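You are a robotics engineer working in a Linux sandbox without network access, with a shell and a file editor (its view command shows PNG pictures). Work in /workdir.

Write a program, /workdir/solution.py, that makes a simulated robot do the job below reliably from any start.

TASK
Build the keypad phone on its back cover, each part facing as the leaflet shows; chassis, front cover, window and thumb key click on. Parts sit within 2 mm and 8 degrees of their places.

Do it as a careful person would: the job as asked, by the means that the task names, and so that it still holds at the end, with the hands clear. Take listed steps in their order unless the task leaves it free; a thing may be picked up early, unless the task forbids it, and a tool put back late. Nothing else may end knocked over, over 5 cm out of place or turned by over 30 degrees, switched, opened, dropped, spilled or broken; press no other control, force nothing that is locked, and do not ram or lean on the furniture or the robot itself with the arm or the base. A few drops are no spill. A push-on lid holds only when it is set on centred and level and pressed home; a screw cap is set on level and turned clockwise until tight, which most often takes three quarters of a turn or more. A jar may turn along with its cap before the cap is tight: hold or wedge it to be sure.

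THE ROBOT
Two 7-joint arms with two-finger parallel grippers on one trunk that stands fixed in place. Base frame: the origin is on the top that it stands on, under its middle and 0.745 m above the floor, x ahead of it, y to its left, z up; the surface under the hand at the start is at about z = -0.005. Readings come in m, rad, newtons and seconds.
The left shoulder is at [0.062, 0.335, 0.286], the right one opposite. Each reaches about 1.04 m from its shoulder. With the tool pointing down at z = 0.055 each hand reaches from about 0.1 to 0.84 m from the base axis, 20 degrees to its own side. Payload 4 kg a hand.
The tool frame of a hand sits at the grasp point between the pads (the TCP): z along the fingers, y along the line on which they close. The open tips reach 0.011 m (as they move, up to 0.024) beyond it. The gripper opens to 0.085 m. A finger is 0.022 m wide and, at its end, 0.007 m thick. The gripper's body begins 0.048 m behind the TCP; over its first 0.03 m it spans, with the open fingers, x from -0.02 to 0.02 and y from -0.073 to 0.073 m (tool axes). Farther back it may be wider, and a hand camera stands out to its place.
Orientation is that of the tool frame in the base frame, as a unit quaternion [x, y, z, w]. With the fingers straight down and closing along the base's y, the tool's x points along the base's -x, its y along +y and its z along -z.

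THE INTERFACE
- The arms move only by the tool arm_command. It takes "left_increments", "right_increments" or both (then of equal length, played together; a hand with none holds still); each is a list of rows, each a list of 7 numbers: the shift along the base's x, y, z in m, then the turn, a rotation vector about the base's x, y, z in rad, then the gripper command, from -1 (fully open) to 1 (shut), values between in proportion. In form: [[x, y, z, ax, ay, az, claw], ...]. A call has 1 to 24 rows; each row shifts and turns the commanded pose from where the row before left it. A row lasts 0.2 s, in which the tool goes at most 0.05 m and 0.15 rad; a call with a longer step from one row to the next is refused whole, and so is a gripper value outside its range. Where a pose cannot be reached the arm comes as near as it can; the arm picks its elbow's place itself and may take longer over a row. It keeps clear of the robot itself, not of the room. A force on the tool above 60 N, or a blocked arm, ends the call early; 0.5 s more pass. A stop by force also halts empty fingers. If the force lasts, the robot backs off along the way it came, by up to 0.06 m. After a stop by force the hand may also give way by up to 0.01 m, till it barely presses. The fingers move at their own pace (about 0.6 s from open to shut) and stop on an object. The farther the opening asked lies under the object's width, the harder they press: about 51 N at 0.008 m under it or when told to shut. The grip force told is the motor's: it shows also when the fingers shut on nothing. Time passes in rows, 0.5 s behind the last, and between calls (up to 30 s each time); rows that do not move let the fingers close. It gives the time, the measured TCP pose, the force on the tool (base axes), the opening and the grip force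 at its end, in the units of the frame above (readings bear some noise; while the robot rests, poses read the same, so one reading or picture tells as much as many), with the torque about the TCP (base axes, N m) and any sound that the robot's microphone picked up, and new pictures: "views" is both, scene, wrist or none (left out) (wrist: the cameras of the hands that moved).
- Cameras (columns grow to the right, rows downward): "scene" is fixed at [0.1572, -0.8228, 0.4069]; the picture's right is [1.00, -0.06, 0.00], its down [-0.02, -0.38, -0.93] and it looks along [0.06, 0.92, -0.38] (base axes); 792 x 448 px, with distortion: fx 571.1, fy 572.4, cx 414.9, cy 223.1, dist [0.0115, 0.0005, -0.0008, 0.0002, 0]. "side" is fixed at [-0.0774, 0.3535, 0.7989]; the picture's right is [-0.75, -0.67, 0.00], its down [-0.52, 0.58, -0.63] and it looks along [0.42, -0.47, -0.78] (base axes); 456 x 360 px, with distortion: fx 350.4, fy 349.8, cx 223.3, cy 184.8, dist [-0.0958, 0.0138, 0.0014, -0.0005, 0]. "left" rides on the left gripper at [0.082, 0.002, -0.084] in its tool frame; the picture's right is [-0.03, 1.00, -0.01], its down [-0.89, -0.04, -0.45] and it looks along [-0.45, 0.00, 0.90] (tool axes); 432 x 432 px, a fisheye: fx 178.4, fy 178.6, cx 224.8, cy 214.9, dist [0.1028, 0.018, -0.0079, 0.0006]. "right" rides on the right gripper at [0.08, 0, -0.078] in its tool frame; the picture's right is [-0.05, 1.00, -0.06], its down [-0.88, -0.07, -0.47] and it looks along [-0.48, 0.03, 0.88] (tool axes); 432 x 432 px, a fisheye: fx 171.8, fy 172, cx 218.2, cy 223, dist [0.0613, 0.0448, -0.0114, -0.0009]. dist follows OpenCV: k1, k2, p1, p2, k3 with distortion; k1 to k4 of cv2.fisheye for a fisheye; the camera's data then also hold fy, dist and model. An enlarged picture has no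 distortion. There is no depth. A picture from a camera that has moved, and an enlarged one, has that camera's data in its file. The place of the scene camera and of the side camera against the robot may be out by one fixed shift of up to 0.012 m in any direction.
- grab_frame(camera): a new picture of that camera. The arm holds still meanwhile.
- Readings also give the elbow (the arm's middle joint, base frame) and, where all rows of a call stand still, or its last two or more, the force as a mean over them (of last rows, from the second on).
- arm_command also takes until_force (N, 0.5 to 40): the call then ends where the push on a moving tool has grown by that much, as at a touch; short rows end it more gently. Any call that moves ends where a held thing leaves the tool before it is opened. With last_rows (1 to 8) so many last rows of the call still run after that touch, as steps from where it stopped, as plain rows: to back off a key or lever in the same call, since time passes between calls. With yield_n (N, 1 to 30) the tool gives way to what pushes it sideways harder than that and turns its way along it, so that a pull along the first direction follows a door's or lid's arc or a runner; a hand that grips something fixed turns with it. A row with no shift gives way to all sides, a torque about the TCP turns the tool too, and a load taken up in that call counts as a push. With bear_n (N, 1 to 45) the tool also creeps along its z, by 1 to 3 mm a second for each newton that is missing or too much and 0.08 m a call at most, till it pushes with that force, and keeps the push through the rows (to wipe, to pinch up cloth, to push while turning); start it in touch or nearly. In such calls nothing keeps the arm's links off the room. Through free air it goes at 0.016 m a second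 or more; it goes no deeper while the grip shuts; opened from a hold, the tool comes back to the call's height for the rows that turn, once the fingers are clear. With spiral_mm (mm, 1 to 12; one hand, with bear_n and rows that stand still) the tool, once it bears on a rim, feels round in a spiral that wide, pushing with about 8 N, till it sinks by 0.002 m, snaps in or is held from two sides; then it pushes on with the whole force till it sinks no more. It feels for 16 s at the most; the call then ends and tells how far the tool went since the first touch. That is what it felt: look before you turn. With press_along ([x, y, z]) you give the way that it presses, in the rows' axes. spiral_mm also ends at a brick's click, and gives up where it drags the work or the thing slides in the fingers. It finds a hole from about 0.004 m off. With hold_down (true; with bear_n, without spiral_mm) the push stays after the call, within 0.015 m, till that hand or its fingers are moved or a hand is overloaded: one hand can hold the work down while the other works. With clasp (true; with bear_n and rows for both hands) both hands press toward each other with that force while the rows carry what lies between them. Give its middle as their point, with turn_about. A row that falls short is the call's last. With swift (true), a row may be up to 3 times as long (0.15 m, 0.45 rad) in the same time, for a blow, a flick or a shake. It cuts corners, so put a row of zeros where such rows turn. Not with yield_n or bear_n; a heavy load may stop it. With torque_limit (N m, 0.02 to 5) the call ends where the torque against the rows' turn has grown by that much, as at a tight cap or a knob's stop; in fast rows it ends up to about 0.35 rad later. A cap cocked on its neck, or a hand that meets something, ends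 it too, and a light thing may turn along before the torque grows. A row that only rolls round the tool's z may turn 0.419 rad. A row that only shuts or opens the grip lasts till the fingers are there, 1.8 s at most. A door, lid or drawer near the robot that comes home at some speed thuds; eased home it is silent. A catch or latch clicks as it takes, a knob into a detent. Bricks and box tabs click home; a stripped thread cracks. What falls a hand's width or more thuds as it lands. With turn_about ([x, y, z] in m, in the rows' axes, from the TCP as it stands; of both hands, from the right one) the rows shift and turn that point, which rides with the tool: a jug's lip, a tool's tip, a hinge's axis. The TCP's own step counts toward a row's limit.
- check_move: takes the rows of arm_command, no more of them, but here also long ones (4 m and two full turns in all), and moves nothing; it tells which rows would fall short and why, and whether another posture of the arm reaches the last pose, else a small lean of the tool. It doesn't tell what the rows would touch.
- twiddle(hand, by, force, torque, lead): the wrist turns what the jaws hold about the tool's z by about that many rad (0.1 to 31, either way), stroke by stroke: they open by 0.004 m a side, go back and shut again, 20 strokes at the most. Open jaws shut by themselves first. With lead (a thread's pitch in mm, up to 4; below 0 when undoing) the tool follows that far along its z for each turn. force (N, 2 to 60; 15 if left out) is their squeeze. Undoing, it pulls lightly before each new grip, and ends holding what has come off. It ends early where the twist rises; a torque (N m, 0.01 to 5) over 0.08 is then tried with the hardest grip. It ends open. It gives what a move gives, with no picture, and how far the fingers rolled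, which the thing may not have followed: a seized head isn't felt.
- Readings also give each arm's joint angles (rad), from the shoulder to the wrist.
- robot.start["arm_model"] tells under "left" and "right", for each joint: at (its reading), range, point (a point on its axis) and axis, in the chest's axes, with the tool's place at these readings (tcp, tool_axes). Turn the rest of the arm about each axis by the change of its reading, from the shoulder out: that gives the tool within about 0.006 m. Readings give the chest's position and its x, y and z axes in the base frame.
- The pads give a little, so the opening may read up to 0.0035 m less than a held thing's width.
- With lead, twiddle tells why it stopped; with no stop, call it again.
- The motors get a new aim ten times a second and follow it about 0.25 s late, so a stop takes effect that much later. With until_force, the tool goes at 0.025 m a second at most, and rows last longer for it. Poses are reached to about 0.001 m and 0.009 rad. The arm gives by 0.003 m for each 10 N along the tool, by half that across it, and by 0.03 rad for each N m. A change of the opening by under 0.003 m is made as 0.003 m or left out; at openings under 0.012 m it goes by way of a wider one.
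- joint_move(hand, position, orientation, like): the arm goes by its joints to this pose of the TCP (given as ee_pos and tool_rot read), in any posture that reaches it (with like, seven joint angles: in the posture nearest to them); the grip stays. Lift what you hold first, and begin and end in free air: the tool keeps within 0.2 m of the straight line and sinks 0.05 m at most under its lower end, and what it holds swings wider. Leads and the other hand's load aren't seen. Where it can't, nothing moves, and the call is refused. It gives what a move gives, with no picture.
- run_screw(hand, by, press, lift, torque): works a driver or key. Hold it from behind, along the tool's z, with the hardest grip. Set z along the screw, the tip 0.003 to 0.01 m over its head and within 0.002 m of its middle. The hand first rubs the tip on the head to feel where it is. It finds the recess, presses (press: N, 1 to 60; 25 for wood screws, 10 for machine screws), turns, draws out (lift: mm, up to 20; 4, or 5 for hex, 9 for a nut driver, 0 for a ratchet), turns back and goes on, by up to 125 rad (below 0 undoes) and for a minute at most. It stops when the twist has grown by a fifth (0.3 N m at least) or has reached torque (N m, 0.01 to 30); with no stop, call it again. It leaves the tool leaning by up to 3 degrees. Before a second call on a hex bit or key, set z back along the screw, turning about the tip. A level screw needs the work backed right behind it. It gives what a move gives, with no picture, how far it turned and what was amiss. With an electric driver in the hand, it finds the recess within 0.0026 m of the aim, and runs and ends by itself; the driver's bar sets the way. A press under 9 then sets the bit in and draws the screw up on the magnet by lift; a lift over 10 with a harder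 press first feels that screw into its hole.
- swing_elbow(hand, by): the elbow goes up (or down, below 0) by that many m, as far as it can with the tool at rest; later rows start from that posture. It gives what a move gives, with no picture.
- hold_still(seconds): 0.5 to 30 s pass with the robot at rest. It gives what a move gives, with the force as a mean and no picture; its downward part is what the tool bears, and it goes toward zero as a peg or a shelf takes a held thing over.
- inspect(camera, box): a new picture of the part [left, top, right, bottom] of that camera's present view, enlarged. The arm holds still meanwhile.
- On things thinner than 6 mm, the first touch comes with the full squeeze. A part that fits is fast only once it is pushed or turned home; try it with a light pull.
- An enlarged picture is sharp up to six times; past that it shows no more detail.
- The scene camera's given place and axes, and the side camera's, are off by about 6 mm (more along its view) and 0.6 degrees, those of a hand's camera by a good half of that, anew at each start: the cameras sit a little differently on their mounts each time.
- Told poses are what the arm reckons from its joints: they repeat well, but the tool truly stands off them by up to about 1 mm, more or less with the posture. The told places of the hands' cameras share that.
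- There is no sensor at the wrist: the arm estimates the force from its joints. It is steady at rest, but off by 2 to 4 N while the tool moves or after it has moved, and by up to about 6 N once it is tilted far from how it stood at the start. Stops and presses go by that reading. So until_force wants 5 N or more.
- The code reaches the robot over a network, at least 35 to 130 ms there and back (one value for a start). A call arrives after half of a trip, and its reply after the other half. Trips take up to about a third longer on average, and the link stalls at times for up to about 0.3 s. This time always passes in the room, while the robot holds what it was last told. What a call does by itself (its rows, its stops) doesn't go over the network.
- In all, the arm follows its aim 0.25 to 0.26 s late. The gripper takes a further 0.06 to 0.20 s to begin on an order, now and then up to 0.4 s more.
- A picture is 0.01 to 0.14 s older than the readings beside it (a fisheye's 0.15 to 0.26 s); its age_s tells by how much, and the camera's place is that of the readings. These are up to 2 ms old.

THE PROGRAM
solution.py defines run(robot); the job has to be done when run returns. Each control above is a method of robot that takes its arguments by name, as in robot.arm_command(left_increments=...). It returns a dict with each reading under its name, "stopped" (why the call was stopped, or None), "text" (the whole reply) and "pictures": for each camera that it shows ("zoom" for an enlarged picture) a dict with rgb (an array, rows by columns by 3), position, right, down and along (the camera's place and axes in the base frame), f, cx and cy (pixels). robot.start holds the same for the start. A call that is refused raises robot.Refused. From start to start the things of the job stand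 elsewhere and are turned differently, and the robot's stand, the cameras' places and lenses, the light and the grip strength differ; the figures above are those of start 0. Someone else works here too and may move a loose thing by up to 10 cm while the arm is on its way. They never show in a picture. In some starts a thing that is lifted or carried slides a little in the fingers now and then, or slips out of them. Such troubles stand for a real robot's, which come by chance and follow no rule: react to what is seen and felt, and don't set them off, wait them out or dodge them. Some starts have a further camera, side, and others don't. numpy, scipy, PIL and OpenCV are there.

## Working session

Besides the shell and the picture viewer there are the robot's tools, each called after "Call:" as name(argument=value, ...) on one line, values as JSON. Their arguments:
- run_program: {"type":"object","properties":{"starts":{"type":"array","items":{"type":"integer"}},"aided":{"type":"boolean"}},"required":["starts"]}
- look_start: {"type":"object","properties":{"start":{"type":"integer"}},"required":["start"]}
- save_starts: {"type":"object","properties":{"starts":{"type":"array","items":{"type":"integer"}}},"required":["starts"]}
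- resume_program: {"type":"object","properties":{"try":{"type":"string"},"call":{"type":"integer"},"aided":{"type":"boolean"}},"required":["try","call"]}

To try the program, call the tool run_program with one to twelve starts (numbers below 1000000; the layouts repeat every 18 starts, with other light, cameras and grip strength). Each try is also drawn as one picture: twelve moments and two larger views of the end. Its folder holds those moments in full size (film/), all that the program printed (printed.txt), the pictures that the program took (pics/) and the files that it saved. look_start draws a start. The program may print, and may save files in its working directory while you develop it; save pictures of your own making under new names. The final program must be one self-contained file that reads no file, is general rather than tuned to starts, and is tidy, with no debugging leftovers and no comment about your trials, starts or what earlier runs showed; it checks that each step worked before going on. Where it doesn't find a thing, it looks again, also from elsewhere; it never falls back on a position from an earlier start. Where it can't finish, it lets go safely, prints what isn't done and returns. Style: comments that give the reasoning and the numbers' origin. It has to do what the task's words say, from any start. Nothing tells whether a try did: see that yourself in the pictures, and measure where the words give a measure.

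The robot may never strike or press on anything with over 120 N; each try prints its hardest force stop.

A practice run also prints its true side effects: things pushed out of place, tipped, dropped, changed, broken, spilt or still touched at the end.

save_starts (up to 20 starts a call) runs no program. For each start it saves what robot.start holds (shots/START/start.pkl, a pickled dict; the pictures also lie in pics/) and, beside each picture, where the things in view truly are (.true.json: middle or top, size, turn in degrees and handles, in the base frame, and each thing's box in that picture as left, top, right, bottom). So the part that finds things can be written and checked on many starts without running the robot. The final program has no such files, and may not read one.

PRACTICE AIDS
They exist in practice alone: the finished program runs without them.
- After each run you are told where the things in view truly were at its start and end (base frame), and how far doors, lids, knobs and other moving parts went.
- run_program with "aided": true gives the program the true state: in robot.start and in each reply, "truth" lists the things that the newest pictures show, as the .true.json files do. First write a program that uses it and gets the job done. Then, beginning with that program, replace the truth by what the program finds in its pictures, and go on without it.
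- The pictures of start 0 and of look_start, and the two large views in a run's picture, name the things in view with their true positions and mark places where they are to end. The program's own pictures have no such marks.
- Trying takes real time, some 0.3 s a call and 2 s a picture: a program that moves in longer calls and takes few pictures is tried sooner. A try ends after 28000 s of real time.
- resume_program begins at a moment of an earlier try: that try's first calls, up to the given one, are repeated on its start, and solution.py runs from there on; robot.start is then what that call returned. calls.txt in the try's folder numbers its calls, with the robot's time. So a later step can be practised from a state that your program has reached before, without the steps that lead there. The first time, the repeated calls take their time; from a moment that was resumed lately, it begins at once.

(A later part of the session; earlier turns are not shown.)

```bash
cd /workdir && cat dev/src/00_head.py dev/src/10_models.py dev/src/15_shape.py
```

```text
"""Build the keypad phone on its back cover.

Lengths are in mm and poses are 4 x 4 matrices in the base frame; metres appear
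only where the robot is called.
"""
import contextlib
import itertools
from collections import Counter, namedtuple

import cv2
import numpy as np
from scipy.spatial.transform import Rotation


# ------------------------------------------------------------------ poses

def shift(x=0.0, y=0.0, z=0.0):
    pose = np.eye(4)
    pose[:3, 3] = x, y, z
    return pose


def turn(x=0.0, y=0.0, z=0.0):
    """The pose of a rotation vector."""
    pose = np.eye(4)
    pose[:3, :3] = cv2.Rodrigues(np.array([x, y, z], float))[0]
    return pose


def nudge(six):
    """The pose of three shifts and a rotation vector."""
    return shift(*six[:3]) @ turn(*six[3:6])


def inv(pose):
    return np.linalg.inv(pose)


def apply(pose, points):
    return np.asarray(points, float) @ pose[:3, :3].T + pose[:3, 3]


def rotvec(pose):
    return Rotation.from_matrix(pose[:3, :3]).as_rotvec()


def placed(pose, point):
    """The same orientation at another point."""
    pose = pose.copy()
    pose[:3, 3] = point
    return pose


def heading(pose):
    return np.arctan2(pose[1, 0], pose[0, 0])


def tilt(pose):
    """The angle between a part's top side and the vertical."""
    return np.arccos(np.clip(pose[2, 2], -1, 1))


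def wrap(angle, period=2 * np.pi):
    return (angle + period / 2) % period - period / 2


def norm(vectors):
    return np.linalg.norm(vectors, axis=-1)


def unit(vectors):
    return vectors / np.maximum(norm(vectors), 1e-9)[..., None]


def ring(point, radius):
    angles = np.arange(8) * np.pi / 4
    return point + radius * np.stack([np.cos(angles), np.sin(angles), 0 * angles], axis=1)


UP = np.array([0.0, 0.0, 1.0])
# Fingers straight down, closing along y, the hand camera on the robot's side.
DOWN = np.diag([-1.0, 1.0, -1.0, 1.0])


# ------------------------------------------------------------------ shapes

Slab = namedtuple("Slab", "colour w h z0 z1 x y r kind")


def box(colour, w, h, z0, z1, x=0.0, y=0.0, r=0.0):
    """A prism on a w x h rectangle with corners of radius r."""
    return Slab(colour, w, h, z0, z1, x, y, r, "solid")


def disc(colour, d, z0, z1, x=0.0, y=0.0):
    return box(colour, d, d, z0, z1, x, y, d / 2)


def cut(*args, **kwargs):
    """A hollow in the solids listed before it."""
    return box(*args, **kwargs)._replace(kind="cut")


def mark(colour, w, h, z, x=0.0, y=0.0, r=0.0):
    """A flat patch of another colour on a face at height z."""
    return Slab(colour, w, h, z, z, x, y, r, "mark")


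def dot(colour, d, z, x=0.0, y=0.0):
    return mark(colour, d, d, z, x, y, d / 2)


SHAPES = {
    "back cover": [
        box("yellow", 52, 118, 0, 4.9, r=8), cut("yellow", 48, 114, 1.8, 4.9, r=6), dot("black", 8, 1.8, y=44),
        *[dot("black", 1.3, 1.8, 6.6 * np.cos(a), 20 + 6.6 * np.sin(a)) for a in np.radians(range(0, 360, 20))]],
    "camera": [box("black", 12, 12, 0.4, 6, r=1.2), box("orange", 12, 12, 6, 7, r=1.2)],
    "speaker": [disc("black", 20, 0.4, 4.7), disc("steel", 12.8, 6.85, 6.9)],
    "battery": [box("blue", 36, 54, 0.5, 7.5, r=1.5), *[mark("gold", 4, 5.6, 7.5, x, 24.2) for x in (-6, 0, 6)]],
    "chassis": [box("black", 52, 118, 0, 7, r=8), mark("steel", 30, 60, 7, y=-18)],
    "buzzer": [disc("brass", 12, 0, 5.5), disc("gold", 10.9, 5.95, 6)],
    "earpiece": [box("red", 14, 9, 0.4, 6, r=1.5), mark("black", 10, 4, 6)],
    "board": [
        box("green", 44, 92, 0, 3, r=1.5), mark("steel", 24.8, 23.3, 3, y=25.8), mark("black", 16.4, 3.5, 3, y=8.9),
        *[dot("gold", 5.7, 3, x, -10.2 - 6.94 * row) for x in (-10.66, 0, 10.66) for row in range(5)]],
    "screen": [
        box("steel", 38, 40, 0.3, 4.1, r=1), mark("glass", 35, 32, 4.1, y=2.5), mark("orange", 22, 4.5, 4.1, y=-17)],
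    "keypad": [
        box("grey", 40, 40, 0.5, 4, r=1.5), box("grey", 35.6, 35.6, 4, 7, r=2), disc("white", 5, 7, 8.7, y=11.2),
        mark("green", 8.4, 8.4, 7, -12, 11.2), mark("red", 8.4, 8.4, 7, 12, 11.2),
        *[mark("white", 10.1, 4.7, 7, x, 2.16 - 5.49 * row) for x in (-11.2, 0, 11.2) for row in range(4)]],
    "front cover": [
        box("yellow", 52, 118, 0, 9.5, r=8), mark("black", 16, 2.4, 9.5, y=47),
        box("black", 43, 45, 9.5, 11.3, y=15), cut("black", 40.6, 42.6, 9.5, 11.3, y=15),
        cut("yellow", 34.8, 36.8, 7.5, 9.5, y=15, r=1.5), cut("yellow", 37.2, 37.2, 7.5, 9.5, y=-33, r=2.5),
        cut("yellow", 48, 114, 0, 7.5, r=6)],
    "window": [box("black", 39.6, 41.6, 0.8, 2.4, r=1.4), mark("clear", 33, 35, 2.4, r=0.8)],
    "thumb key": [disc("steel", 12.4, 0, 3.9), dot("grey", 6.2, 0)],
}

# The four stops that hold the back cover mirror the room, so they count only as hiding what is behind them.
STOPS = [*[box("unseen", 9.6, 18, 0, 7, x=x) for x in (-30.8, 30.8)],
         *[box("unseen", 18, 9.6, 0, 7, y=y) for y in (-63.8, 63.8)]]

# The lips round the small parts' seats, which hide their lower halves.
LIPS = {"back cover": [box("yellow", 16, 16, 1.8, 4.8, y=44, r=2), cut("yellow", 13.4, 13.4, 1.8, 4.8, y=44, r=1.2),
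                       disc("yellow", 24, 1.8, 4.8, y=20), cut("yellow", 21.4, 21.4, 1.8, 4.8, y=20, r=10.7)],
        "chassis": [box("black", 17.6, 12.6, 7, 9.5, 9, 47, r=2), disc("black", 15.5, 7, 9.5, -13, 47)]}

# seat: where the part's underside belongs, in the back cover's axes; period: the turn in degrees after
# which it looks the same (0 if round); tips: how far over its underside the fingertips go; press: the spot
# on its top that takes a fingertip; clicks: whether it snaps on.
# The pads ride up over a side of which they cover less than about 3.2 mm. So flat parts are gripped deep, even
# though the fingers then land on the lips round the seat and the part falls the last 1 to 2 mm into its lead-in.
Part = namedtuple("Part", "seat period tips press clicks")
PARTS = {      # in the leaflet's order
    "back cover": Part((0, 0, 0), 360, 0, None, False),
    "camera": Part((0, 44, 1.8), 90, 1.2, (0, 0, 7), False),
    "speaker": Part((0, 20, 1.8), 0, 0.5, (0, 0, 6.9), False),
    "battery": Part((0, -25.4, 1.8), 360, 2.5, (0, 0, 7.5), False),
    "chassis": Part((0, 0, 5), 360, 2.5, (0, 0, 7), True),
    "earpiece": Part((9, 47, 12), 180, 0.9, (0, 0, 6), False),
    "buzzer": Part((-13, 47, 12), 0, 0.8, (0, 0, 6), False),
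    "board": Part((0, -9, 12), 360, -0.6, (0, 0, 3), False),
    "keypad": Part((0, -33, 15), 360, 0, (0, -5, 7), False),
    "screen": Part((0, 15, 15), 360, 0, (0, 0, 4.1), False),
    "front cover": Part((0, 0, 12), 360, 2.5, (0, -5, 11.3), True),
    "window": Part((0, 15, 21.5), 180, -1.3, (0, 0, 2.4), True),
    "thumb key": Part((0, -21.8, 22), 0, 0.3, (0, 0, 4.6), True),
}


def tip_reach(gap):
    """How far the fingertips stand beyond the TCP: they swing on 57.5 mm links,
    from 10.6 mm when open to 23.8 mm when shut."""
    return np.sqrt(57.5 ** 2 - (gap / 2 - 5.6) ** 2) - 33.4


# One finger in its own axes: x outward from the gripping face, y from the tip toward the palm,
# z toward the camera. The short pieces stand for the tip's rounded corners.
FINGER = [box("pad", 5, 32.3, -11, 11, 4.1, 21.15), box("rubber", 1.5, 32.3, -11, 11, 0.85, 21.15),
          box("pad", 5, 4, -10, 10, 4.1, 4.05), box("rubber", 1.5, 4, -10, 10, 0.85, 4.05),
          box("unseen", 6.5, 3, -9, 7, 3.35, 1.5), box("unseen", 14, 30, -8, 8, 13.6, 25)]

# Typical look of each material in the hand cameras.
RGB = {"yellow": (178, 130, 30), "black": (52, 52, 54), "orange": (180, 98, 35), "steel": (145, 146, 147),
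       "blue": (52, 72, 150), "gold": (190, 160, 60), "red": (148, 42, 45), "green": (48, 108, 60),
       "glass": (39, 41, 42), "grey": (80, 84, 85), "white": (170, 168, 164), "clear": (84, 96, 100),
       "brass": (125, 95, 25), "rubber": (28, 28, 30), "pad": (100, 100, 104), "unseen": (30, 30, 30),
       "ground": (85, 130, 155)}
GLARE = {"yellow": [(230, 170, 35), (225, 205, 65)], "gold": [(250, 230, 95), (255, 250, 160), (255, 250, 205)],
         "blue": [(140, 150, 215)], "steel": [(205, 205, 205), (255, 255, 255)]}
MATERIALS = list(RGB)
GROUND, UNSEEN = MATERIALS.index("ground"), MATERIALS.index("unseen")
PALETTE = np.array(list(RGB.values()), float)

Hits = namedtuple("Hits", "depth material upright face")


def outside(slab, points):
    """Distance of points from a slab's outline, seen from above; negative inside."""
    beyond = np.abs(points[..., :2] - (slab.x, slab.y)) - (slab.w / 2 - slab.r, slab.h / 2 - slab.r)
    return norm(np.maximum(beyond, 0)) + np.minimum(beyond.max(-1), 0) - slab.r


def outline(slab):
    """Points along a slab's outline, with their outward normals."""
    half = np.array([slab.w, slab.h]) / 2 - slab.r
    spacing = np.clip((slab.w + slab.h) / 30, 0.7, 2.0) * (1.5 if slab.kind == "mark" else 1)
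    points, normals = [], []
    corners = half * [(1, 1), (-1, 1), (-1, -1), (1, -1)]
    for k in range(4):
        count = int(round(norm(corners[k] - corners[k - 1]) / spacing))
        bend = int(round(slab.r * np.pi / 2 / spacing))
        stops = [(corners[k - 1] + (corners[k] - corners[k - 1]) * (i + 0.5) / count, k) for i in range(count)]
        stops += [(corners[k], k + (i + 0.5) / bend) for i in range(bend)]
        for centre, quarter in stops:
            normals.append([np.cos(quarter * np.pi / 2), np.sin(quarter * np.pi / 2), 0])
            points.append([*(centre + (slab.x, slab.y)), 0] + slab.r * np.array(normals[-1]))
    return np.reshape(points, (-1, 3)), np.reshape(normals, (-1, 3))


class Shape:
    """Slabs at their true size: their edges, and what a ray meets first."""

    def __init__(self, slabs, scale=1.0):
        self.slabs = [Slab(s.colour, *(scale * np.array(s[1:-1], float)), s.kind) for s in slabs]
        self.body = self.slabs[0]
        self.height = max(s.z1 for s in self.slabs)
        self.radius = np.hypot(self.body.w / 2 - self.body.r, self.body.h / 2 - self.body.r) + self.body.r
        self.middle = np.array([self.body.x, self.body.y, self.height / 2])
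        self.round = self.body.r > 0.49 * self.body.w
        self.small = self.radius < 15
        rims = []
        for slab in self.slabs:
            points, normals = outline(slab)
            for z, cap in ((slab.z1, 1), (slab.z0, -1))[:1 if slab.kind == "mark" else 2]:
                cap = cap if slab.kind == "solid" else 0
                rims.append(np.c_[points + (0, 0, z), normals, np.cross(normals, UP), np.full(len(points), cap)])
        if self.small and not self.round:      # it may lie on its side, where its corners make half of the outline
            for x, y, z in itertools.product((-1, 1), (-1, 1), np.arange(1, self.height - 0.5, 0.7)):
                corner = np.array([x, y]) * (np.array([self.body.w, self.body.h]) / 2 - 0.2 * self.body.r)
                rims.append([[*corner, z, x, y, 0, *UP, 0]])
        rims = np.concatenate(rims)
        self.points, self.normals, self.tangents, self.caps = rims[:, :3], rims[:, 3:6], rims[:, 6:9], rims[:, 9]

    @staticmethod
    def span(slab, origins, rays):
        """Where rays enter and leave a slab, and whether they do so by its sides."""
        count = 4 if slab.r == 0 else 8 if slab.r < 1.6 else 32
        angles = np.arange(count) * 2 * np.pi / count
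        sides = np.stack([np.cos(angles), np.sin(angles), 0 * angles], axis=1)
        reach = np.abs(sides) @ (slab.w / 2 - slab.r, slab.h / 2 - slab.r, 0) + slab.r + sides @ (slab.x, slab.y, 0)
        planes = np.vstack([sides, (0, 0, 1), (0, 0, -1)]).T
        rate = rays @ planes
        rate[rate == 0] = 1e-12
        depth = (np.r_[reach, slab.z1, -slab.z0] - origins @ planes) / rate
        entries, exits = np.where(rate < 0, depth, -np.inf), np.where(rate > 0, depth, np.inf)
        near, far = entries.max(1), exits.min(1)
        miss = near >= far
        near[miss] = far[miss] = np.inf
        return near, far, entries.argmax(1) < count, exits.argmin(1) < count

    def cast(self, origins, rays):
        spans = {i: self.span(s, origins, rays) for i, s in enumerate(self.slabs) if s.kind != "mark"}
        depth, face = np.full(len(rays), np.inf), np.full(len(rays), -1)
        upright = np.zeros(len(rays), bool)
        for i, (near, far, near_side, far_side) in spans.items():
            at, side = (near, near_side) if self.slabs[i].kind == "solid" else (far, far_side)
            filled = np.zeros(len(rays), bool)
            for j, (start, end, _, _) in spans.items():
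                filled[(start < at + 0.01) & (at + 0.01 < end)] = self.slabs[j].kind == "solid"
            first = filled & (at < depth)
            depth[first], face[first], upright[first] = at[first], i, side[first]
        flat = np.flatnonzero((face >= 0) & ~upright)
        spots = np.broadcast_to(origins, rays.shape)[flat] + rays[flat] * depth[flat, None]
        for i, slab in enumerate(self.slabs):
            if slab.kind == "mark":
                face[flat[(np.abs(spots[:, 2] - slab.z1) < 0.6) & (outside(slab, spots) < 0)]] = i
        materials = np.array([MATERIALS.index(s.colour) for s in self.slabs] + [GROUND])
        return Hits(depth, materials[face], upright, face)


def cast(things, origins, rays):
    """What rays meet first among (shape, pose) pairs; faces of later things count from 100 up."""
    best = None
    for k, (shape, pose) in enumerate(things):
        back = inv(pose)
        hits = shape.cast(apply(back, origins), rays @ back[:3, :3].T)
        hits = hits._replace(face=hits.face + 100 * k)
        best = hits if best is None else Hits(*(np.where(hits.depth < best.depth, a, b) for a, b in zip(hits, best)))
    return best


def paint(hits, ground=RGB["ground"]):
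    """The colours to expect; the light comes from above, so sides are darker."""
    colours = PALETTE[hits.material] * np.where(hits.upright, 0.55, 1)[:, None]
    return np.where((hits.material == GROUND)[:, None], ground, colours)


FINGER_SHAPE = Shape(FINGER)
LINKAGE_SHAPE = Shape([box("unseen", 44, 150, -60, 0)])


def finger_poses(gap):
    """The fingers in the tool frame; one is the other's mirror image."""
    return [np.array([[0, 0, 1, 0], [sign, 0, 0, sign * gap / 2], [0, -1, 0, tip_reach(gap)], [0, 0, 0, 1]])
            for sign in (1, -1)]


def hand_things(view):
    """The fingers and their linkage, which hide part of a hand camera's picture."""
    return [*[(FINGER_SHAPE, view.tool @ pose) for pose in finger_poses(view.gap)],
            (LINKAGE_SHAPE, view.tool @ shift(z=tip_reach(view.gap) - 38))]
```

```bash
cd /workdir && cat dev/src/20_view.py dev/src/30_fit.py dev/src/35_spot.py
```

```text
# ------------------------------------------------------------------ pictures

class View:
    """A picture with its lens and the camera's pose (x right, y down, z along)."""

    def __init__(self, picture, arm=None):
        self.rgb = np.asarray(picture["rgb"], np.uint8)
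        self.focal = np.array([picture["f"], picture.get("fy", picture["f"])], float)
        self.centre = np.array([picture["cx"], picture["cy"]], float)
        self.fisheye = np.array(picture["dist"]) if picture.get("model") == "fisheye" else None
        axes = np.stack([picture["right"], picture["down"], picture["along"]], axis=1)
        self.told = shift(*1000 * np.array(picture["position"]))
        self.told[:3, :3] = Rotation.from_matrix(axes).as_matrix()
        self.pose = self.told
        if arm:
            self.pose = self.told @ arm.camera_fix
            # The camera's axes are told with one more digit than the tool's.
            self.tool = self.told @ inv(arm.mount)
            self.gap = arm.gap

    def pixels(self, local):
        """Where points given in the camera's axes fall in the picture."""
        side, depth = local[..., :2], local[..., 2:]
        if self.fisheye is None:
            return side / np.maximum(depth, 1e-3) * self.focal + self.centre
        angle = np.arctan2(norm(side)[..., None], depth)
        angle = angle * np.polyval([*self.fisheye[::-1], 1], np.minimum(angle, 1.5) ** 2)
        return unit(side) * angle * self.focal + self.centre

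    def project(self, points):
        return self.pixels(apply(inv(self.pose), points))

    def rays(self, pixels):
        """Lines of sight of an enlarged picture's pixels, in the base axes."""
        side = (pixels - self.centre) / self.focal
        return unit(np.concatenate([side, np.ones_like(side[..., :1])], axis=-1)) @ self.pose[:3, :3].T

    def covers(self, pixels, margin=0):
        size = np.array(self.rgb.shape[1::-1])
        return np.all((pixels >= margin) & (pixels <= size - 1 - margin), axis=-1)


# ------------------------------------------------------------------ fitting shapes to pictures

def sample(image, pixels):
    """The image's values at pixel positions; the leading axes are kept."""
    if not pixels.size:
        return np.zeros(pixels.shape[:-1] + image.shape[2:], image.dtype)
    flat = np.asarray(pixels, np.float32).reshape(len(pixels), -1, 2)
    values = cv2.remap(image, flat, None, cv2.INTER_LINEAR, borderMode=cv2.BORDER_REPLICATE)
    return values.reshape(pixels.shape[:-1] + image.shape[2:])


class Edges:
    """The edges of a posed shape that one picture should show."""

    def __init__(self, view, shape, pose, others=()):
        self.view, self.middle = view, apply(pose, shape.middle)
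        eye = view.pose[:3, 3]
        sight = apply(inv(pose), eye) - shape.points
        pixels = view.project(apply(pose, shape.points))
        facing = (shape.caps * sight[:, 2] >= 0) | ((sight * shape.normals).sum(1) > 0)
        keep = facing & view.covers(pixels, 4)
        points, pixels = shape.points[keep], pixels[keep]
        along = unit(view.project(apply(pose, points + 0.1 * shape.tangents[keep])) - pixels)
        across = along[:, ::-1] * (1, -1)
        self.zoom = view.focal[0] / max(apply(inv(view.pose), self.middle)[2], 30)      # px per mm

        # A ray 0.25 mm to either side tells what lies there and whether something is in front.
        things = [(shape, pose), *others]
        before, after = (cast(things, eye, view.rays(pixels + k * self.zoom * across)) for k in (-0.25, 0.25))
        nearest = np.minimum(before.depth, after.depth) - norm(apply(pose, points) - eye)
        step = paint(after) - paint(before)
        keep = (np.abs(nearest) < 1.5) & (norm(step) > 1) & (before.material != UNSEEN) & (after.material != UNSEEN)
        self.points, self.pixels, self.across = points[keep], pixels[keep], across[keep]
        self.step = unit(step[keep])
        self.materials = before.material[keep], after.material[keep]
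        # A crease between faces of one colour shows only by shading, and an edge
        # at a side face lies in shadow or mirrors the mat: both count for less.
        sided = np.where(before.depth < after.depth, before.upright, after.upright) & (
            np.abs(np.minimum(before.depth, 1e4) - np.minimum(after.depth, 1e4)) > 1.5)
        self.trust = np.where(before.material == after.material, 0.4, np.where(sided, 0.5, 1.0))[keep]

    def sweep(self, radius):
        """How well the edges meet the picture's at each shift up to `radius` mm, as a function of the shift in pixels."""
        shrink = min(1.0, 2.5 / self.zoom)      # 0.4 mm a pixel forgives a slightly wrong shape
        image = cv2.resize(self.view.rgb, None, fx=shrink, fy=shrink, interpolation=cv2.INTER_AREA)
        image = cv2.GaussianBlur(image.astype(np.float32), (0, 0), 1.0)
        reach = int(radius * self.zoom * shrink) + 1
        slopes = np.concatenate([cv2.Sobel(image, -1, *order) / 8 for order in ((1, 0), (0, 1))], axis=2)
        slopes /= (norm(slopes) + 0.04 * (image.mean(2) + 30))[..., None]
        slopes = np.pad(slopes, ((reach, reach + 2), (reach, reach + 2), (0, 0)))
        votes = np.zeros((2 * reach + 1,) * 2, np.float32)
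        spots = np.round((self.pixels + 0.5) * shrink - 0.5).astype(int)
        for (u, v), across, step, trust in zip(spots, self.across, self.step, self.trust):
            votes += slopes[v:v + 2 * reach + 1, u:u + 2 * reach + 1] @ np.outer(across, trust * step).astype(np.float32).ravel()
        return lambda moved: sample(votes / max(self.trust.sum(), 1), moved * shrink + reach)

    def search(self, radius):
        """Find the four likeliest steps in the picture within `radius` mm across each edge point."""
        reach = int(radius * self.zoom) + 6
        offsets = np.arange(-reach, reach + 1.0)
        lines = self.pixels[:, None] + offsets[:, None] * self.across[:, None]
        along = (self.across[:, ::-1] * (1, -1))[:, None]
        image = self.view.rgb.astype(np.float32)
        profile = sum(sample(image, lines + k * along) for k in (-1.5, -0.5, 0.5, 1.5)) / 4
        slope = cv2.filter2D(profile, -1, np.array([[-0.1, -0.4, -0.5, 0, 0.5, 0.4, 0.1]]), borderType=cv2.BORDER_REPLICATE)
        size = norm(slope)
        contrast = size / (profile.mean(2) + 30)
        agreement = np.clip((unit(slope) * self.step[:, None]).sum(2) + 0.3, 0, 1)
        weight = contrast ** 2 / (contrast ** 2 + 0.15 ** 2) * (0.3 + 0.7 * agreement)
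        left, middle, right = size[:, :-2], size[:, 1:-1], size[:, 2:]
        weight = weight[:, 1:-1] * ((middle >= left) & (middle > right))
        offsets = offsets[1:-1] + 0.5 * (left - right) / np.minimum(left + right - 2 * middle, -1e-6)
        best = np.argsort(-weight, axis=1)[:, :4]
        self.offsets, self.weights = (np.take_along_axis(a, best, 1) for a in (offsets, weight))
        self.offsets = np.clip(self.offsets, -reach, reach)
        return self

    def travel(self, local):
        """How many pixels each edge point moves across itself when the shape stands at `local`."""
        return ((self.view.pixels(apply(local, self.points)) - self.pixels) * self.across).sum(1)


def settle(edges, place, start, spread, firmness, blur, seeds):
    """Move the parameters until the edges lie on steps in the pictures.

    place(x) gives each shape's pose in its camera. Every point is drawn softly to its
    candidate steps while the range shrinks from `blur` mm to about a pixel; several
    seeds, scattered by `spread`, guard against settling on a neighbouring edge.
    `firmness` is one over the standard deviation that each parameter has about zero.
    Returns the parameters and, for each set of edges, the share that found a step.
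    """
    def travel(x):
        return np.concatenate([e.travel(local) for e, local in zip(edges, place(x))])

    base = travel(start)
    rates = np.stack([travel(start + 1e-4 * axis) - base for axis in np.eye(len(start))], axis=1) / 1e-4
    offsets = np.concatenate([e.offsets for e in edges]) - base[:, None]
    weights, trust = np.concatenate([e.weights for e in edges]), np.concatenate([e.trust for e in edges])
    zoom = np.concatenate([np.full(len(e.points), e.zoom) for e in edges])
    moves = np.random.default_rng(0).normal(size=(seeds, len(start))) * spread
    moves[0] = 0
    for width in np.geomspace(blur, 0.1, 9):
        width = np.hypot(width * zoom, 0.6)[:, None]
        misses = offsets - (moves @ rates.T)[..., None]
        pulls = weights * np.exp(-0.5 * (misses / width) ** 2)
        # Neighbouring points share their errors, so about ten of them count as one.
        share = trust / (pulls.sum(2) + 0.15) / (10 * width[:, 0] ** 2)
        stiffness = (rates.T * (share * pulls.sum(2))[:, None]) @ rates + np.diag(firmness ** 2)
        push = (share * (pulls * misses).sum(2)) @ rates - (start + moves) * firmness ** 2
        moves = moves + np.linalg.solve(stiffness, push[..., None])[..., 0]
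    found = pulls.max(2) * trust
    best = np.argmax(found.sum(1) - (((start + moves) * firmness) ** 2).sum(1))
    ends = np.cumsum([len(e.points) for e in edges])[:-1]
    return start + moves[best], [f.sum() / e.trust.sum() for f, e in zip(np.split(found[best], ends), edges)]


def fit(views, shape, pose, leeway, others=(), radius=2.5, axes=np.eye(4)):
    """The pose near `pose` at which the shape's edges fit the pictures, and the share that fit.

    leeway: how far the pose may be off, as six standard deviations along and about
    the given axes, about the shape's middle.
    """
    middle = placed(axes, apply(pose, shape.middle))

    def posed(x):
        return middle @ nudge(x) @ inv(middle) @ pose

    # The arm misjudges its own place a little differently in each posture (0.15 mm between near ones).
    extra = 3 * (len(views) - 1)
    firmness = 1 / np.r_[leeway, [0.15] * extra]
    spread = np.r_[np.minimum(leeway, [radius / 2.5] * 3 + [radius / 2.5 / shape.radius] * 3), [0] * extra]

    def place(x):
        drifts = np.vstack([np.zeros(3), x[6:].reshape(-1, 3)])
        return [inv(view.pose) @ shift(*drift) @ posed(x) for view, drift in zip(views, drifts - drifts.mean(0))]

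    x = np.zeros(6 + extra)
    for reach, blur, seeds in ((radius, radius / 4, 16), (1.2, 0.3, 1), (0.6, 0.15, 1)):
        edges = [Edges(view, shape, posed(x), [*others, *hand_things(view)]) for view in views]
        if min(len(e.points) for e in edges) < 12:
            return pose, 0.0
        x, shares = settle([e.search(reach) for e in edges], place, x, spread, firmness, blur, seeds)
    return posed(x), float(np.mean(shares))


def best_shift(edges, reach, axes=np.eye(4)):
    """The shift, up to `reach` mm along each of the axes, at which edges meet their pictures best; also how well."""
    steps = [np.linspace(-r, r, 2 * int(min(2 * r, 28)) + 1) for r in reach]
    shifts = np.stack(np.meshgrid(*steps), axis=-1) @ axes[:3, :3].T
    votes = np.mean([e.sweep(norm(reach))(e.view.project(e.middle + shifts) - e.view.project(e.middle))
                     for e in edges], axis=0)
    return shifts.reshape(-1, 3)[votes.argmax()], votes.max()


def align(views, shape, pose, reach, others=(), axes=np.eye(4)):
    edges = [Edges(view, shape, pose, [*others, *hand_things(view)]) for view in views]
    moved, vote = best_shift(edges, reach, axes)
    return shift(*moved) @ pose, vote


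# ------------------------------------------------------------------ spotting parts

def overhead(views, low, high, z, pitch):
    """Join pictures taken from one place into a single one that looks straight down.

    It shows the rectangle low..high of the plane at height z, at `pitch` mm a pixel.
    What the hand hides or no picture holds is black and marked as not `seen`.
    """
    eye = views[0].pose[:3, 3]
    columns, rows = np.round((np.asarray(high) - low) / pitch).astype(int)
    view = View({"rgb": np.zeros((rows, columns, 3)), "f": (eye[2] - z) / pitch, "position": eye / 1000,
                 "cx": (eye[0] - low[0]) / pitch, "cy": (high[1] - eye[1]) / pitch,
                 "right": (1, 0, 0), "down": (0, -1, 0), "along": (0, 0, -1)})
    view.tool, view.gap, view.pitch = views[0].tool, views[0].gap, pitch
    view.spots = np.stack(np.broadcast_arrays(
        low[0] + pitch * np.arange(columns), high[1] - pitch * np.arange(rows)[:, None], z), axis=-1)
    view.seen = np.zeros((rows, columns), bool)
    for source in views:
        pixels = source.project(view.spots)
        inside = source.covers(pixels, 1)
        smooth = cv2.GaussianBlur(source.rgb, (0, 0), 0.35 * source.focal[0] / view.focal[0])
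        view.rgb[inside] = sample(smooth, pixels)[inside]
        view.seen |= inside
    coarse = view.spots[::4, ::4]
    free = np.isinf(cast(hand_things(view), eye, unit(coarse - eye).reshape(-1, 3)).depth)
    view.seen &= np.kron(free.reshape(coarse.shape[:2]), np.ones((4, 4), bool))[:rows, :columns]
    view.rgb[~view.seen] = 0
    return view


def tone(rgb):
    """Log brightness and two log colour ratios, each in units of its usual scatter."""
    mix = np.array([[1 / 3, 1 / 3, 1 / 3], [1, -1, 0], [0.5, 0.5, -1]]).T / (0.25, 0.1, 0.15)
    rgb = np.asarray(rgb, np.float32)
    # The offset keeps the weakest channel of a strong colour, which varies most, from ruling the ratios.
    return np.log(rgb + 10 + 0.12 * np.ptp(rgb, axis=-1, keepdims=True)) @ mix.astype(np.float32)


def resemblance(tones, material):
    """From 0 to 1. The lamp's sheen pales plastic and brightens metal."""
    colour = PALETTE[material]
    looks = [np.hypot(colour, sheen * colour.max()) for sheen in (0, 0.25, 0.5)] + GLARE.get(MATERIALS[material], [])
    return 1 / (1 + np.min([((tones - tone(look)) ** 2).sum(-1) for look in looks], axis=0) / 6)


def stencils(materials, band):
    """For each material in a map of materials: +1 spread over it, -1 over a band round it, by its weight."""
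    masks = {m: (materials == m).astype(np.float32) for m in np.unique(materials)
             if MATERIALS[m] not in ("ground", "clear", "unseen")}
    total = sum(np.sqrt(mask.sum()) for mask in masks.values())
    for material, mask in masks.items():
        around = cv2.dilate(mask, cv2.getStructuringElement(cv2.MORPH_ELLIPSE, (2 * band + 1,) * 2)) - mask
        yield material, (mask / mask.sum() - around / around.sum()) * np.sqrt(mask.sum()) / total


def spot(view, shape, lying, period, count):
    """The poses, with their scores, at which a part matches an overhead picture best.

    lying: the turn that lays it on a face; period: the yaw in degrees after which it looks the same.
    """
    step = max(1, int(round(min(shape.radius / 12, 2) / view.pitch)))
    pitch = step * view.pitch
    tones = tone(cv2.GaussianBlur(view.rgb, (0, 0), 0.3 * step)[::step, ::step])
    seen = view.seen[::step, ::step].astype(np.uint8)
    lying = lying @ shift(*-shape.middle)
    lying = shift(z=-np.percentile(apply(lying, shape.points)[:, 2], 75)) @ lying
    # The pattern is drawn three times finer than the picture, then turned and averaged down.
    half = int(shape.radius / pitch) + 4
    xs, ys = np.meshgrid(*[np.arange(-3 * half - 1, 3 * half + 2) * pitch / 3] * 2)
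    origins = np.stack([xs, -ys, 50 + 0 * xs], axis=-1).reshape(-1, 3)
    top = cast([(shape, lying)], origins, np.tile((0.0, 0, -1), (len(origins), 1))).material.reshape(xs.shape)
    yaws = np.arange(0, period or 1, 7.5)
    scores = np.zeros((len(yaws), *seen.shape), np.float32)
    for material, stencil in stencils(top, 6):
        alike = resemblance(tones, material) * seen
        for score, yaw in zip(scores, yaws):
            turned = cv2.warpAffine(stencil, cv2.getRotationMatrix2D((3 * half + 1,) * 2, yaw, 1), xs.shape)
            score += cv2.filter2D(alike, -1, 9 * cv2.resize(turned, (2 * half + 1,) * 2, interpolation=cv2.INTER_AREA))
    best, found = scores.max(0) * cv2.erode(seen, np.ones((int(20 / pitch),) * 2)), []
    for _ in range(count):
        row, column = np.unravel_index(best.argmax(), best.shape)
        if best[row, column] <= 0:
            break
        yaw = np.radians(yaws[scores[:, row, column].argmax()])
        found.append((best[row, column], shift(*view.spots[row * step, column * step]) @ turn(z=yaw) @ lying))
        cv2.circle(best, (int(column), int(row)), int(shape.body.w / 2 / pitch) + 1, 0, -1)
    return found


def likeness(view, shape, pose, others=()):
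    """From 0 to 1: how far the picture shows the shape's colours where its top faces should be."""
    pixels = view.project(apply(pose, shape.points))
    pixels = np.stack(np.meshgrid(*np.linspace(pixels.min(0), pixels.max(0), 60).T), axis=-1).reshape(-1, 2)
    hits = cast([(shape, pose), *others, *hand_things(view)], view.pose[:3, 3], view.rays(pixels))
    colours = sample(view.rgb, pixels)
    shown = view.covers(pixels) & (hits.face >= 0) & (hits.face < 99) & (hits.upright == (abs(pose[2, 2]) < 0.5))
    masks = {m: shown & (hits.material == m) for m in np.unique(hits.material[shown]) if MATERIALS[m] != "clear"}
    if not masks:
        return 0.0
    alike = [resemblance(tone(np.median(colours[mask], axis=0)), material) for material, mask in masks.items()]
    return float(np.exp(np.average(np.log(alike), weights=[mask.sum() ** 0.25 for mask in masks.values()])))


def ways_to_lie(name):
    """(turn, period) for each face that a part may rest on: only the two small boxes stay up on their sides."""
    ways = [(np.eye(4), PARTS[name].period)]
    if name in ("camera", "earpiece"):
        ways += [(turn(x=np.pi / 2), 360), (turn(x=np.pi), PARTS[name].period)]
    if name == "earpiece":
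        ways += [(turn(y=np.pi / 2), 180)]
    return ways


def search(view, name, shape, count):
    """Likely poses of a part in an overhead picture, as (score, pose), judged by pattern, edges and colours."""
    found = []
    for k, (lying, period) in enumerate(ways_to_lie(name)):
        for score, pose in spot(view, shape, lying, period, count if k == 0 else 3):
            pose, share = fit([view], shape, pose, [2, 2, 5, 0.03, 0.03, 0.08], radius=3)
            # The plain other faces are easily mistaken, and seldom up.
            found.append((np.sqrt(score * share * likeness(view, shape, pose)) * (0.7 if k else 1), pose))
    return found


def judge(views, shape, pose, leeway, others=(), radius=2.5):
    """Fit a pose and rate it by edges and colours: (score, pose). Glare may spoil the colours of one picture."""
    pose, share = fit(views, shape, pose, leeway, others, radius)
    return share * max(likeness(view, shape, pose, others) for view in views), pose


def best_of(scored):
    return max(scored, key=lambda item: item[0], default=(0.0, None))


def pin_down(views, name, shape, point, radius):
    """The score and exact pose of a part within `radius` of a point, from close pictures."""
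    leeway = [2, 2, 2, 0.1, 0.1, 0.08]
    guesses = []
    for view in views:
        flat = overhead([view], point[:2] - radius, point[:2] + radius, point[2] + shape.height / 2, 0.5)
        guesses += [pose for way in ways_to_lie(name) for _, pose in spot(flat, shape, *way, 2)]
    fits = [judge(views, shape, align(views, shape, guess, (6, 6, 14))[0], leeway) for guess in guesses]
    # A plain underside has fewer edges to miss, so it has to win clearly.
    score, pose = max(fits, key=lambda item: item[0] * (0.75 if item[1][2, 2] < -0.5 else 1), default=(0.0, None))
    if pose is None:
        return score, pose
    middle = shift(*apply(pose, shape.middle))

    def level(pose):
        up = pose[:3, np.argmax(np.abs(pose[2, :3]))]
        axis = np.cross(up * np.sign(up[2]), (0, 0, 1))
        return middle @ turn(*unit(axis) * np.arcsin(norm(axis))) @ inv(middle) @ pose

    def best_turn(pose, leeway):
        """Parts that are nearly square or nearly symmetric also match a quarter or half turn off."""
        turns = [pose @ turn(z=np.radians(angle)) for angle in range(0, PARTS[name].period or 1, 90)]
        return best_of(judge(views, shape, align(views, shape, turned, (4, 4, 8))[0], leeway) for turned in turns)

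    flat_score, flat = best_turn(level(pose), [2, 2, 2, 0.003, 0.003, 0.08])
    if flat_score < max(0.5, 0.93 * score):
        # It may have slipped half off its block: try slopes of 14 and 28 degrees all round.
        slopes = [middle @ turn(*axis) @ inv(middle) @ flat for angle in (0.25, 0.5) for axis in ring(0, angle)]
        slopes = sorted((align(views, shape, slope, (4, 4, 6)) for slope in slopes), key=lambda item: -item[1])
        score, pose = best_of([(score, pose), *(judge(views, shape, slope, leeway) for slope, _ in slopes[:4])])
        score, pose = best_of([(score, pose), best_turn(pose, leeway)])
    return (flat_score, flat) if flat_score >= 0.9 * score else (score, pose)


def mismatch(views, shape, pose):
    """How far the hues on all of a shape's faces are from those in the pictures."""
    misses = []
    for view in views:
        pixels = view.project(apply(pose, shape.points))
        pixels = np.stack(np.meshgrid(*np.linspace(pixels.min(0), pixels.max(0), 60).T), axis=-1).reshape(-1, 2)
        hits = cast([(shape, pose)], view.pose[:3, 3], view.rays(pixels))
        miss = norm((tone(sample(view.rgb, pixels)) - tone(PALETTE[hits.material]))[:, 1:])
        misses.extend(miss[hits.face >= 0])
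    return np.mean(misses)


def held_pose(view, shape, hold, others):
    """Where a part sits in the fingers now: (score, pose in the tool frame, whether it has slid).

    The pads leave it free only to shift along their faces and to swing about the closing line.
    """
    pose = view.tool @ hold
    still, score = fit([view], shape, pose, [0.3, 0.3, 0.2, 0.004, 0.008, 0.004], others, 1.2, view.tool)
    middle = placed(view.tool, apply(pose, shape.middle))
    swung = [middle @ turn(y=angle) @ inv(middle) @ pose for angle in np.linspace(-0.3, 0.3, 7)]
    swung = sorted((align([view], shape, guess, (8, 0, 4), others, view.tool) for guess in swung), key=lambda item: -item[1])
    slid_score, slid = best_of(fit([view], shape, guess, [1, 0.3, 1, 0.004, 0.05, 0.004], others, 2, view.tool)[::-1]
                               for guess, _ in swung[:3])
    moved = norm(view.project(apply(slid, shape.points)) - view.project(apply(still, shape.points))).max()
    moved *= norm(middle[:3, 3] - view.pose[:3, 3]) / view.focal[0]
    note("  held %.2f" % score, six(inv(middle) @ still @ inv(pose) @ middle), "slid %.2f %.1f" % (slid_score, moved), six(inv(middle) @ slid @ inv(pose) @ middle))  #DEV
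    # Edges of the phone behind it can pass for the part's, so a slide has to win clearly and keep the hues.
    if slid_score > max(1.3 * score, 0.45) and moved > 1 and mismatch([view], shape, slid) < mismatch([view], shape, still) + 0.2:
        return slid_score, inv(view.tool) @ slid, True
    return score, inv(view.tool) @ still, False


def mat_like(rgb, mat):
    """Where colours have the hue of the mat, which shadows deepen a little; blocks and table are grey."""
    hue = tone(mat)[1:]
    return norm(tone(rgb)[..., 1:] - 1.15 * hue) < 0.65 * norm(hue)
```

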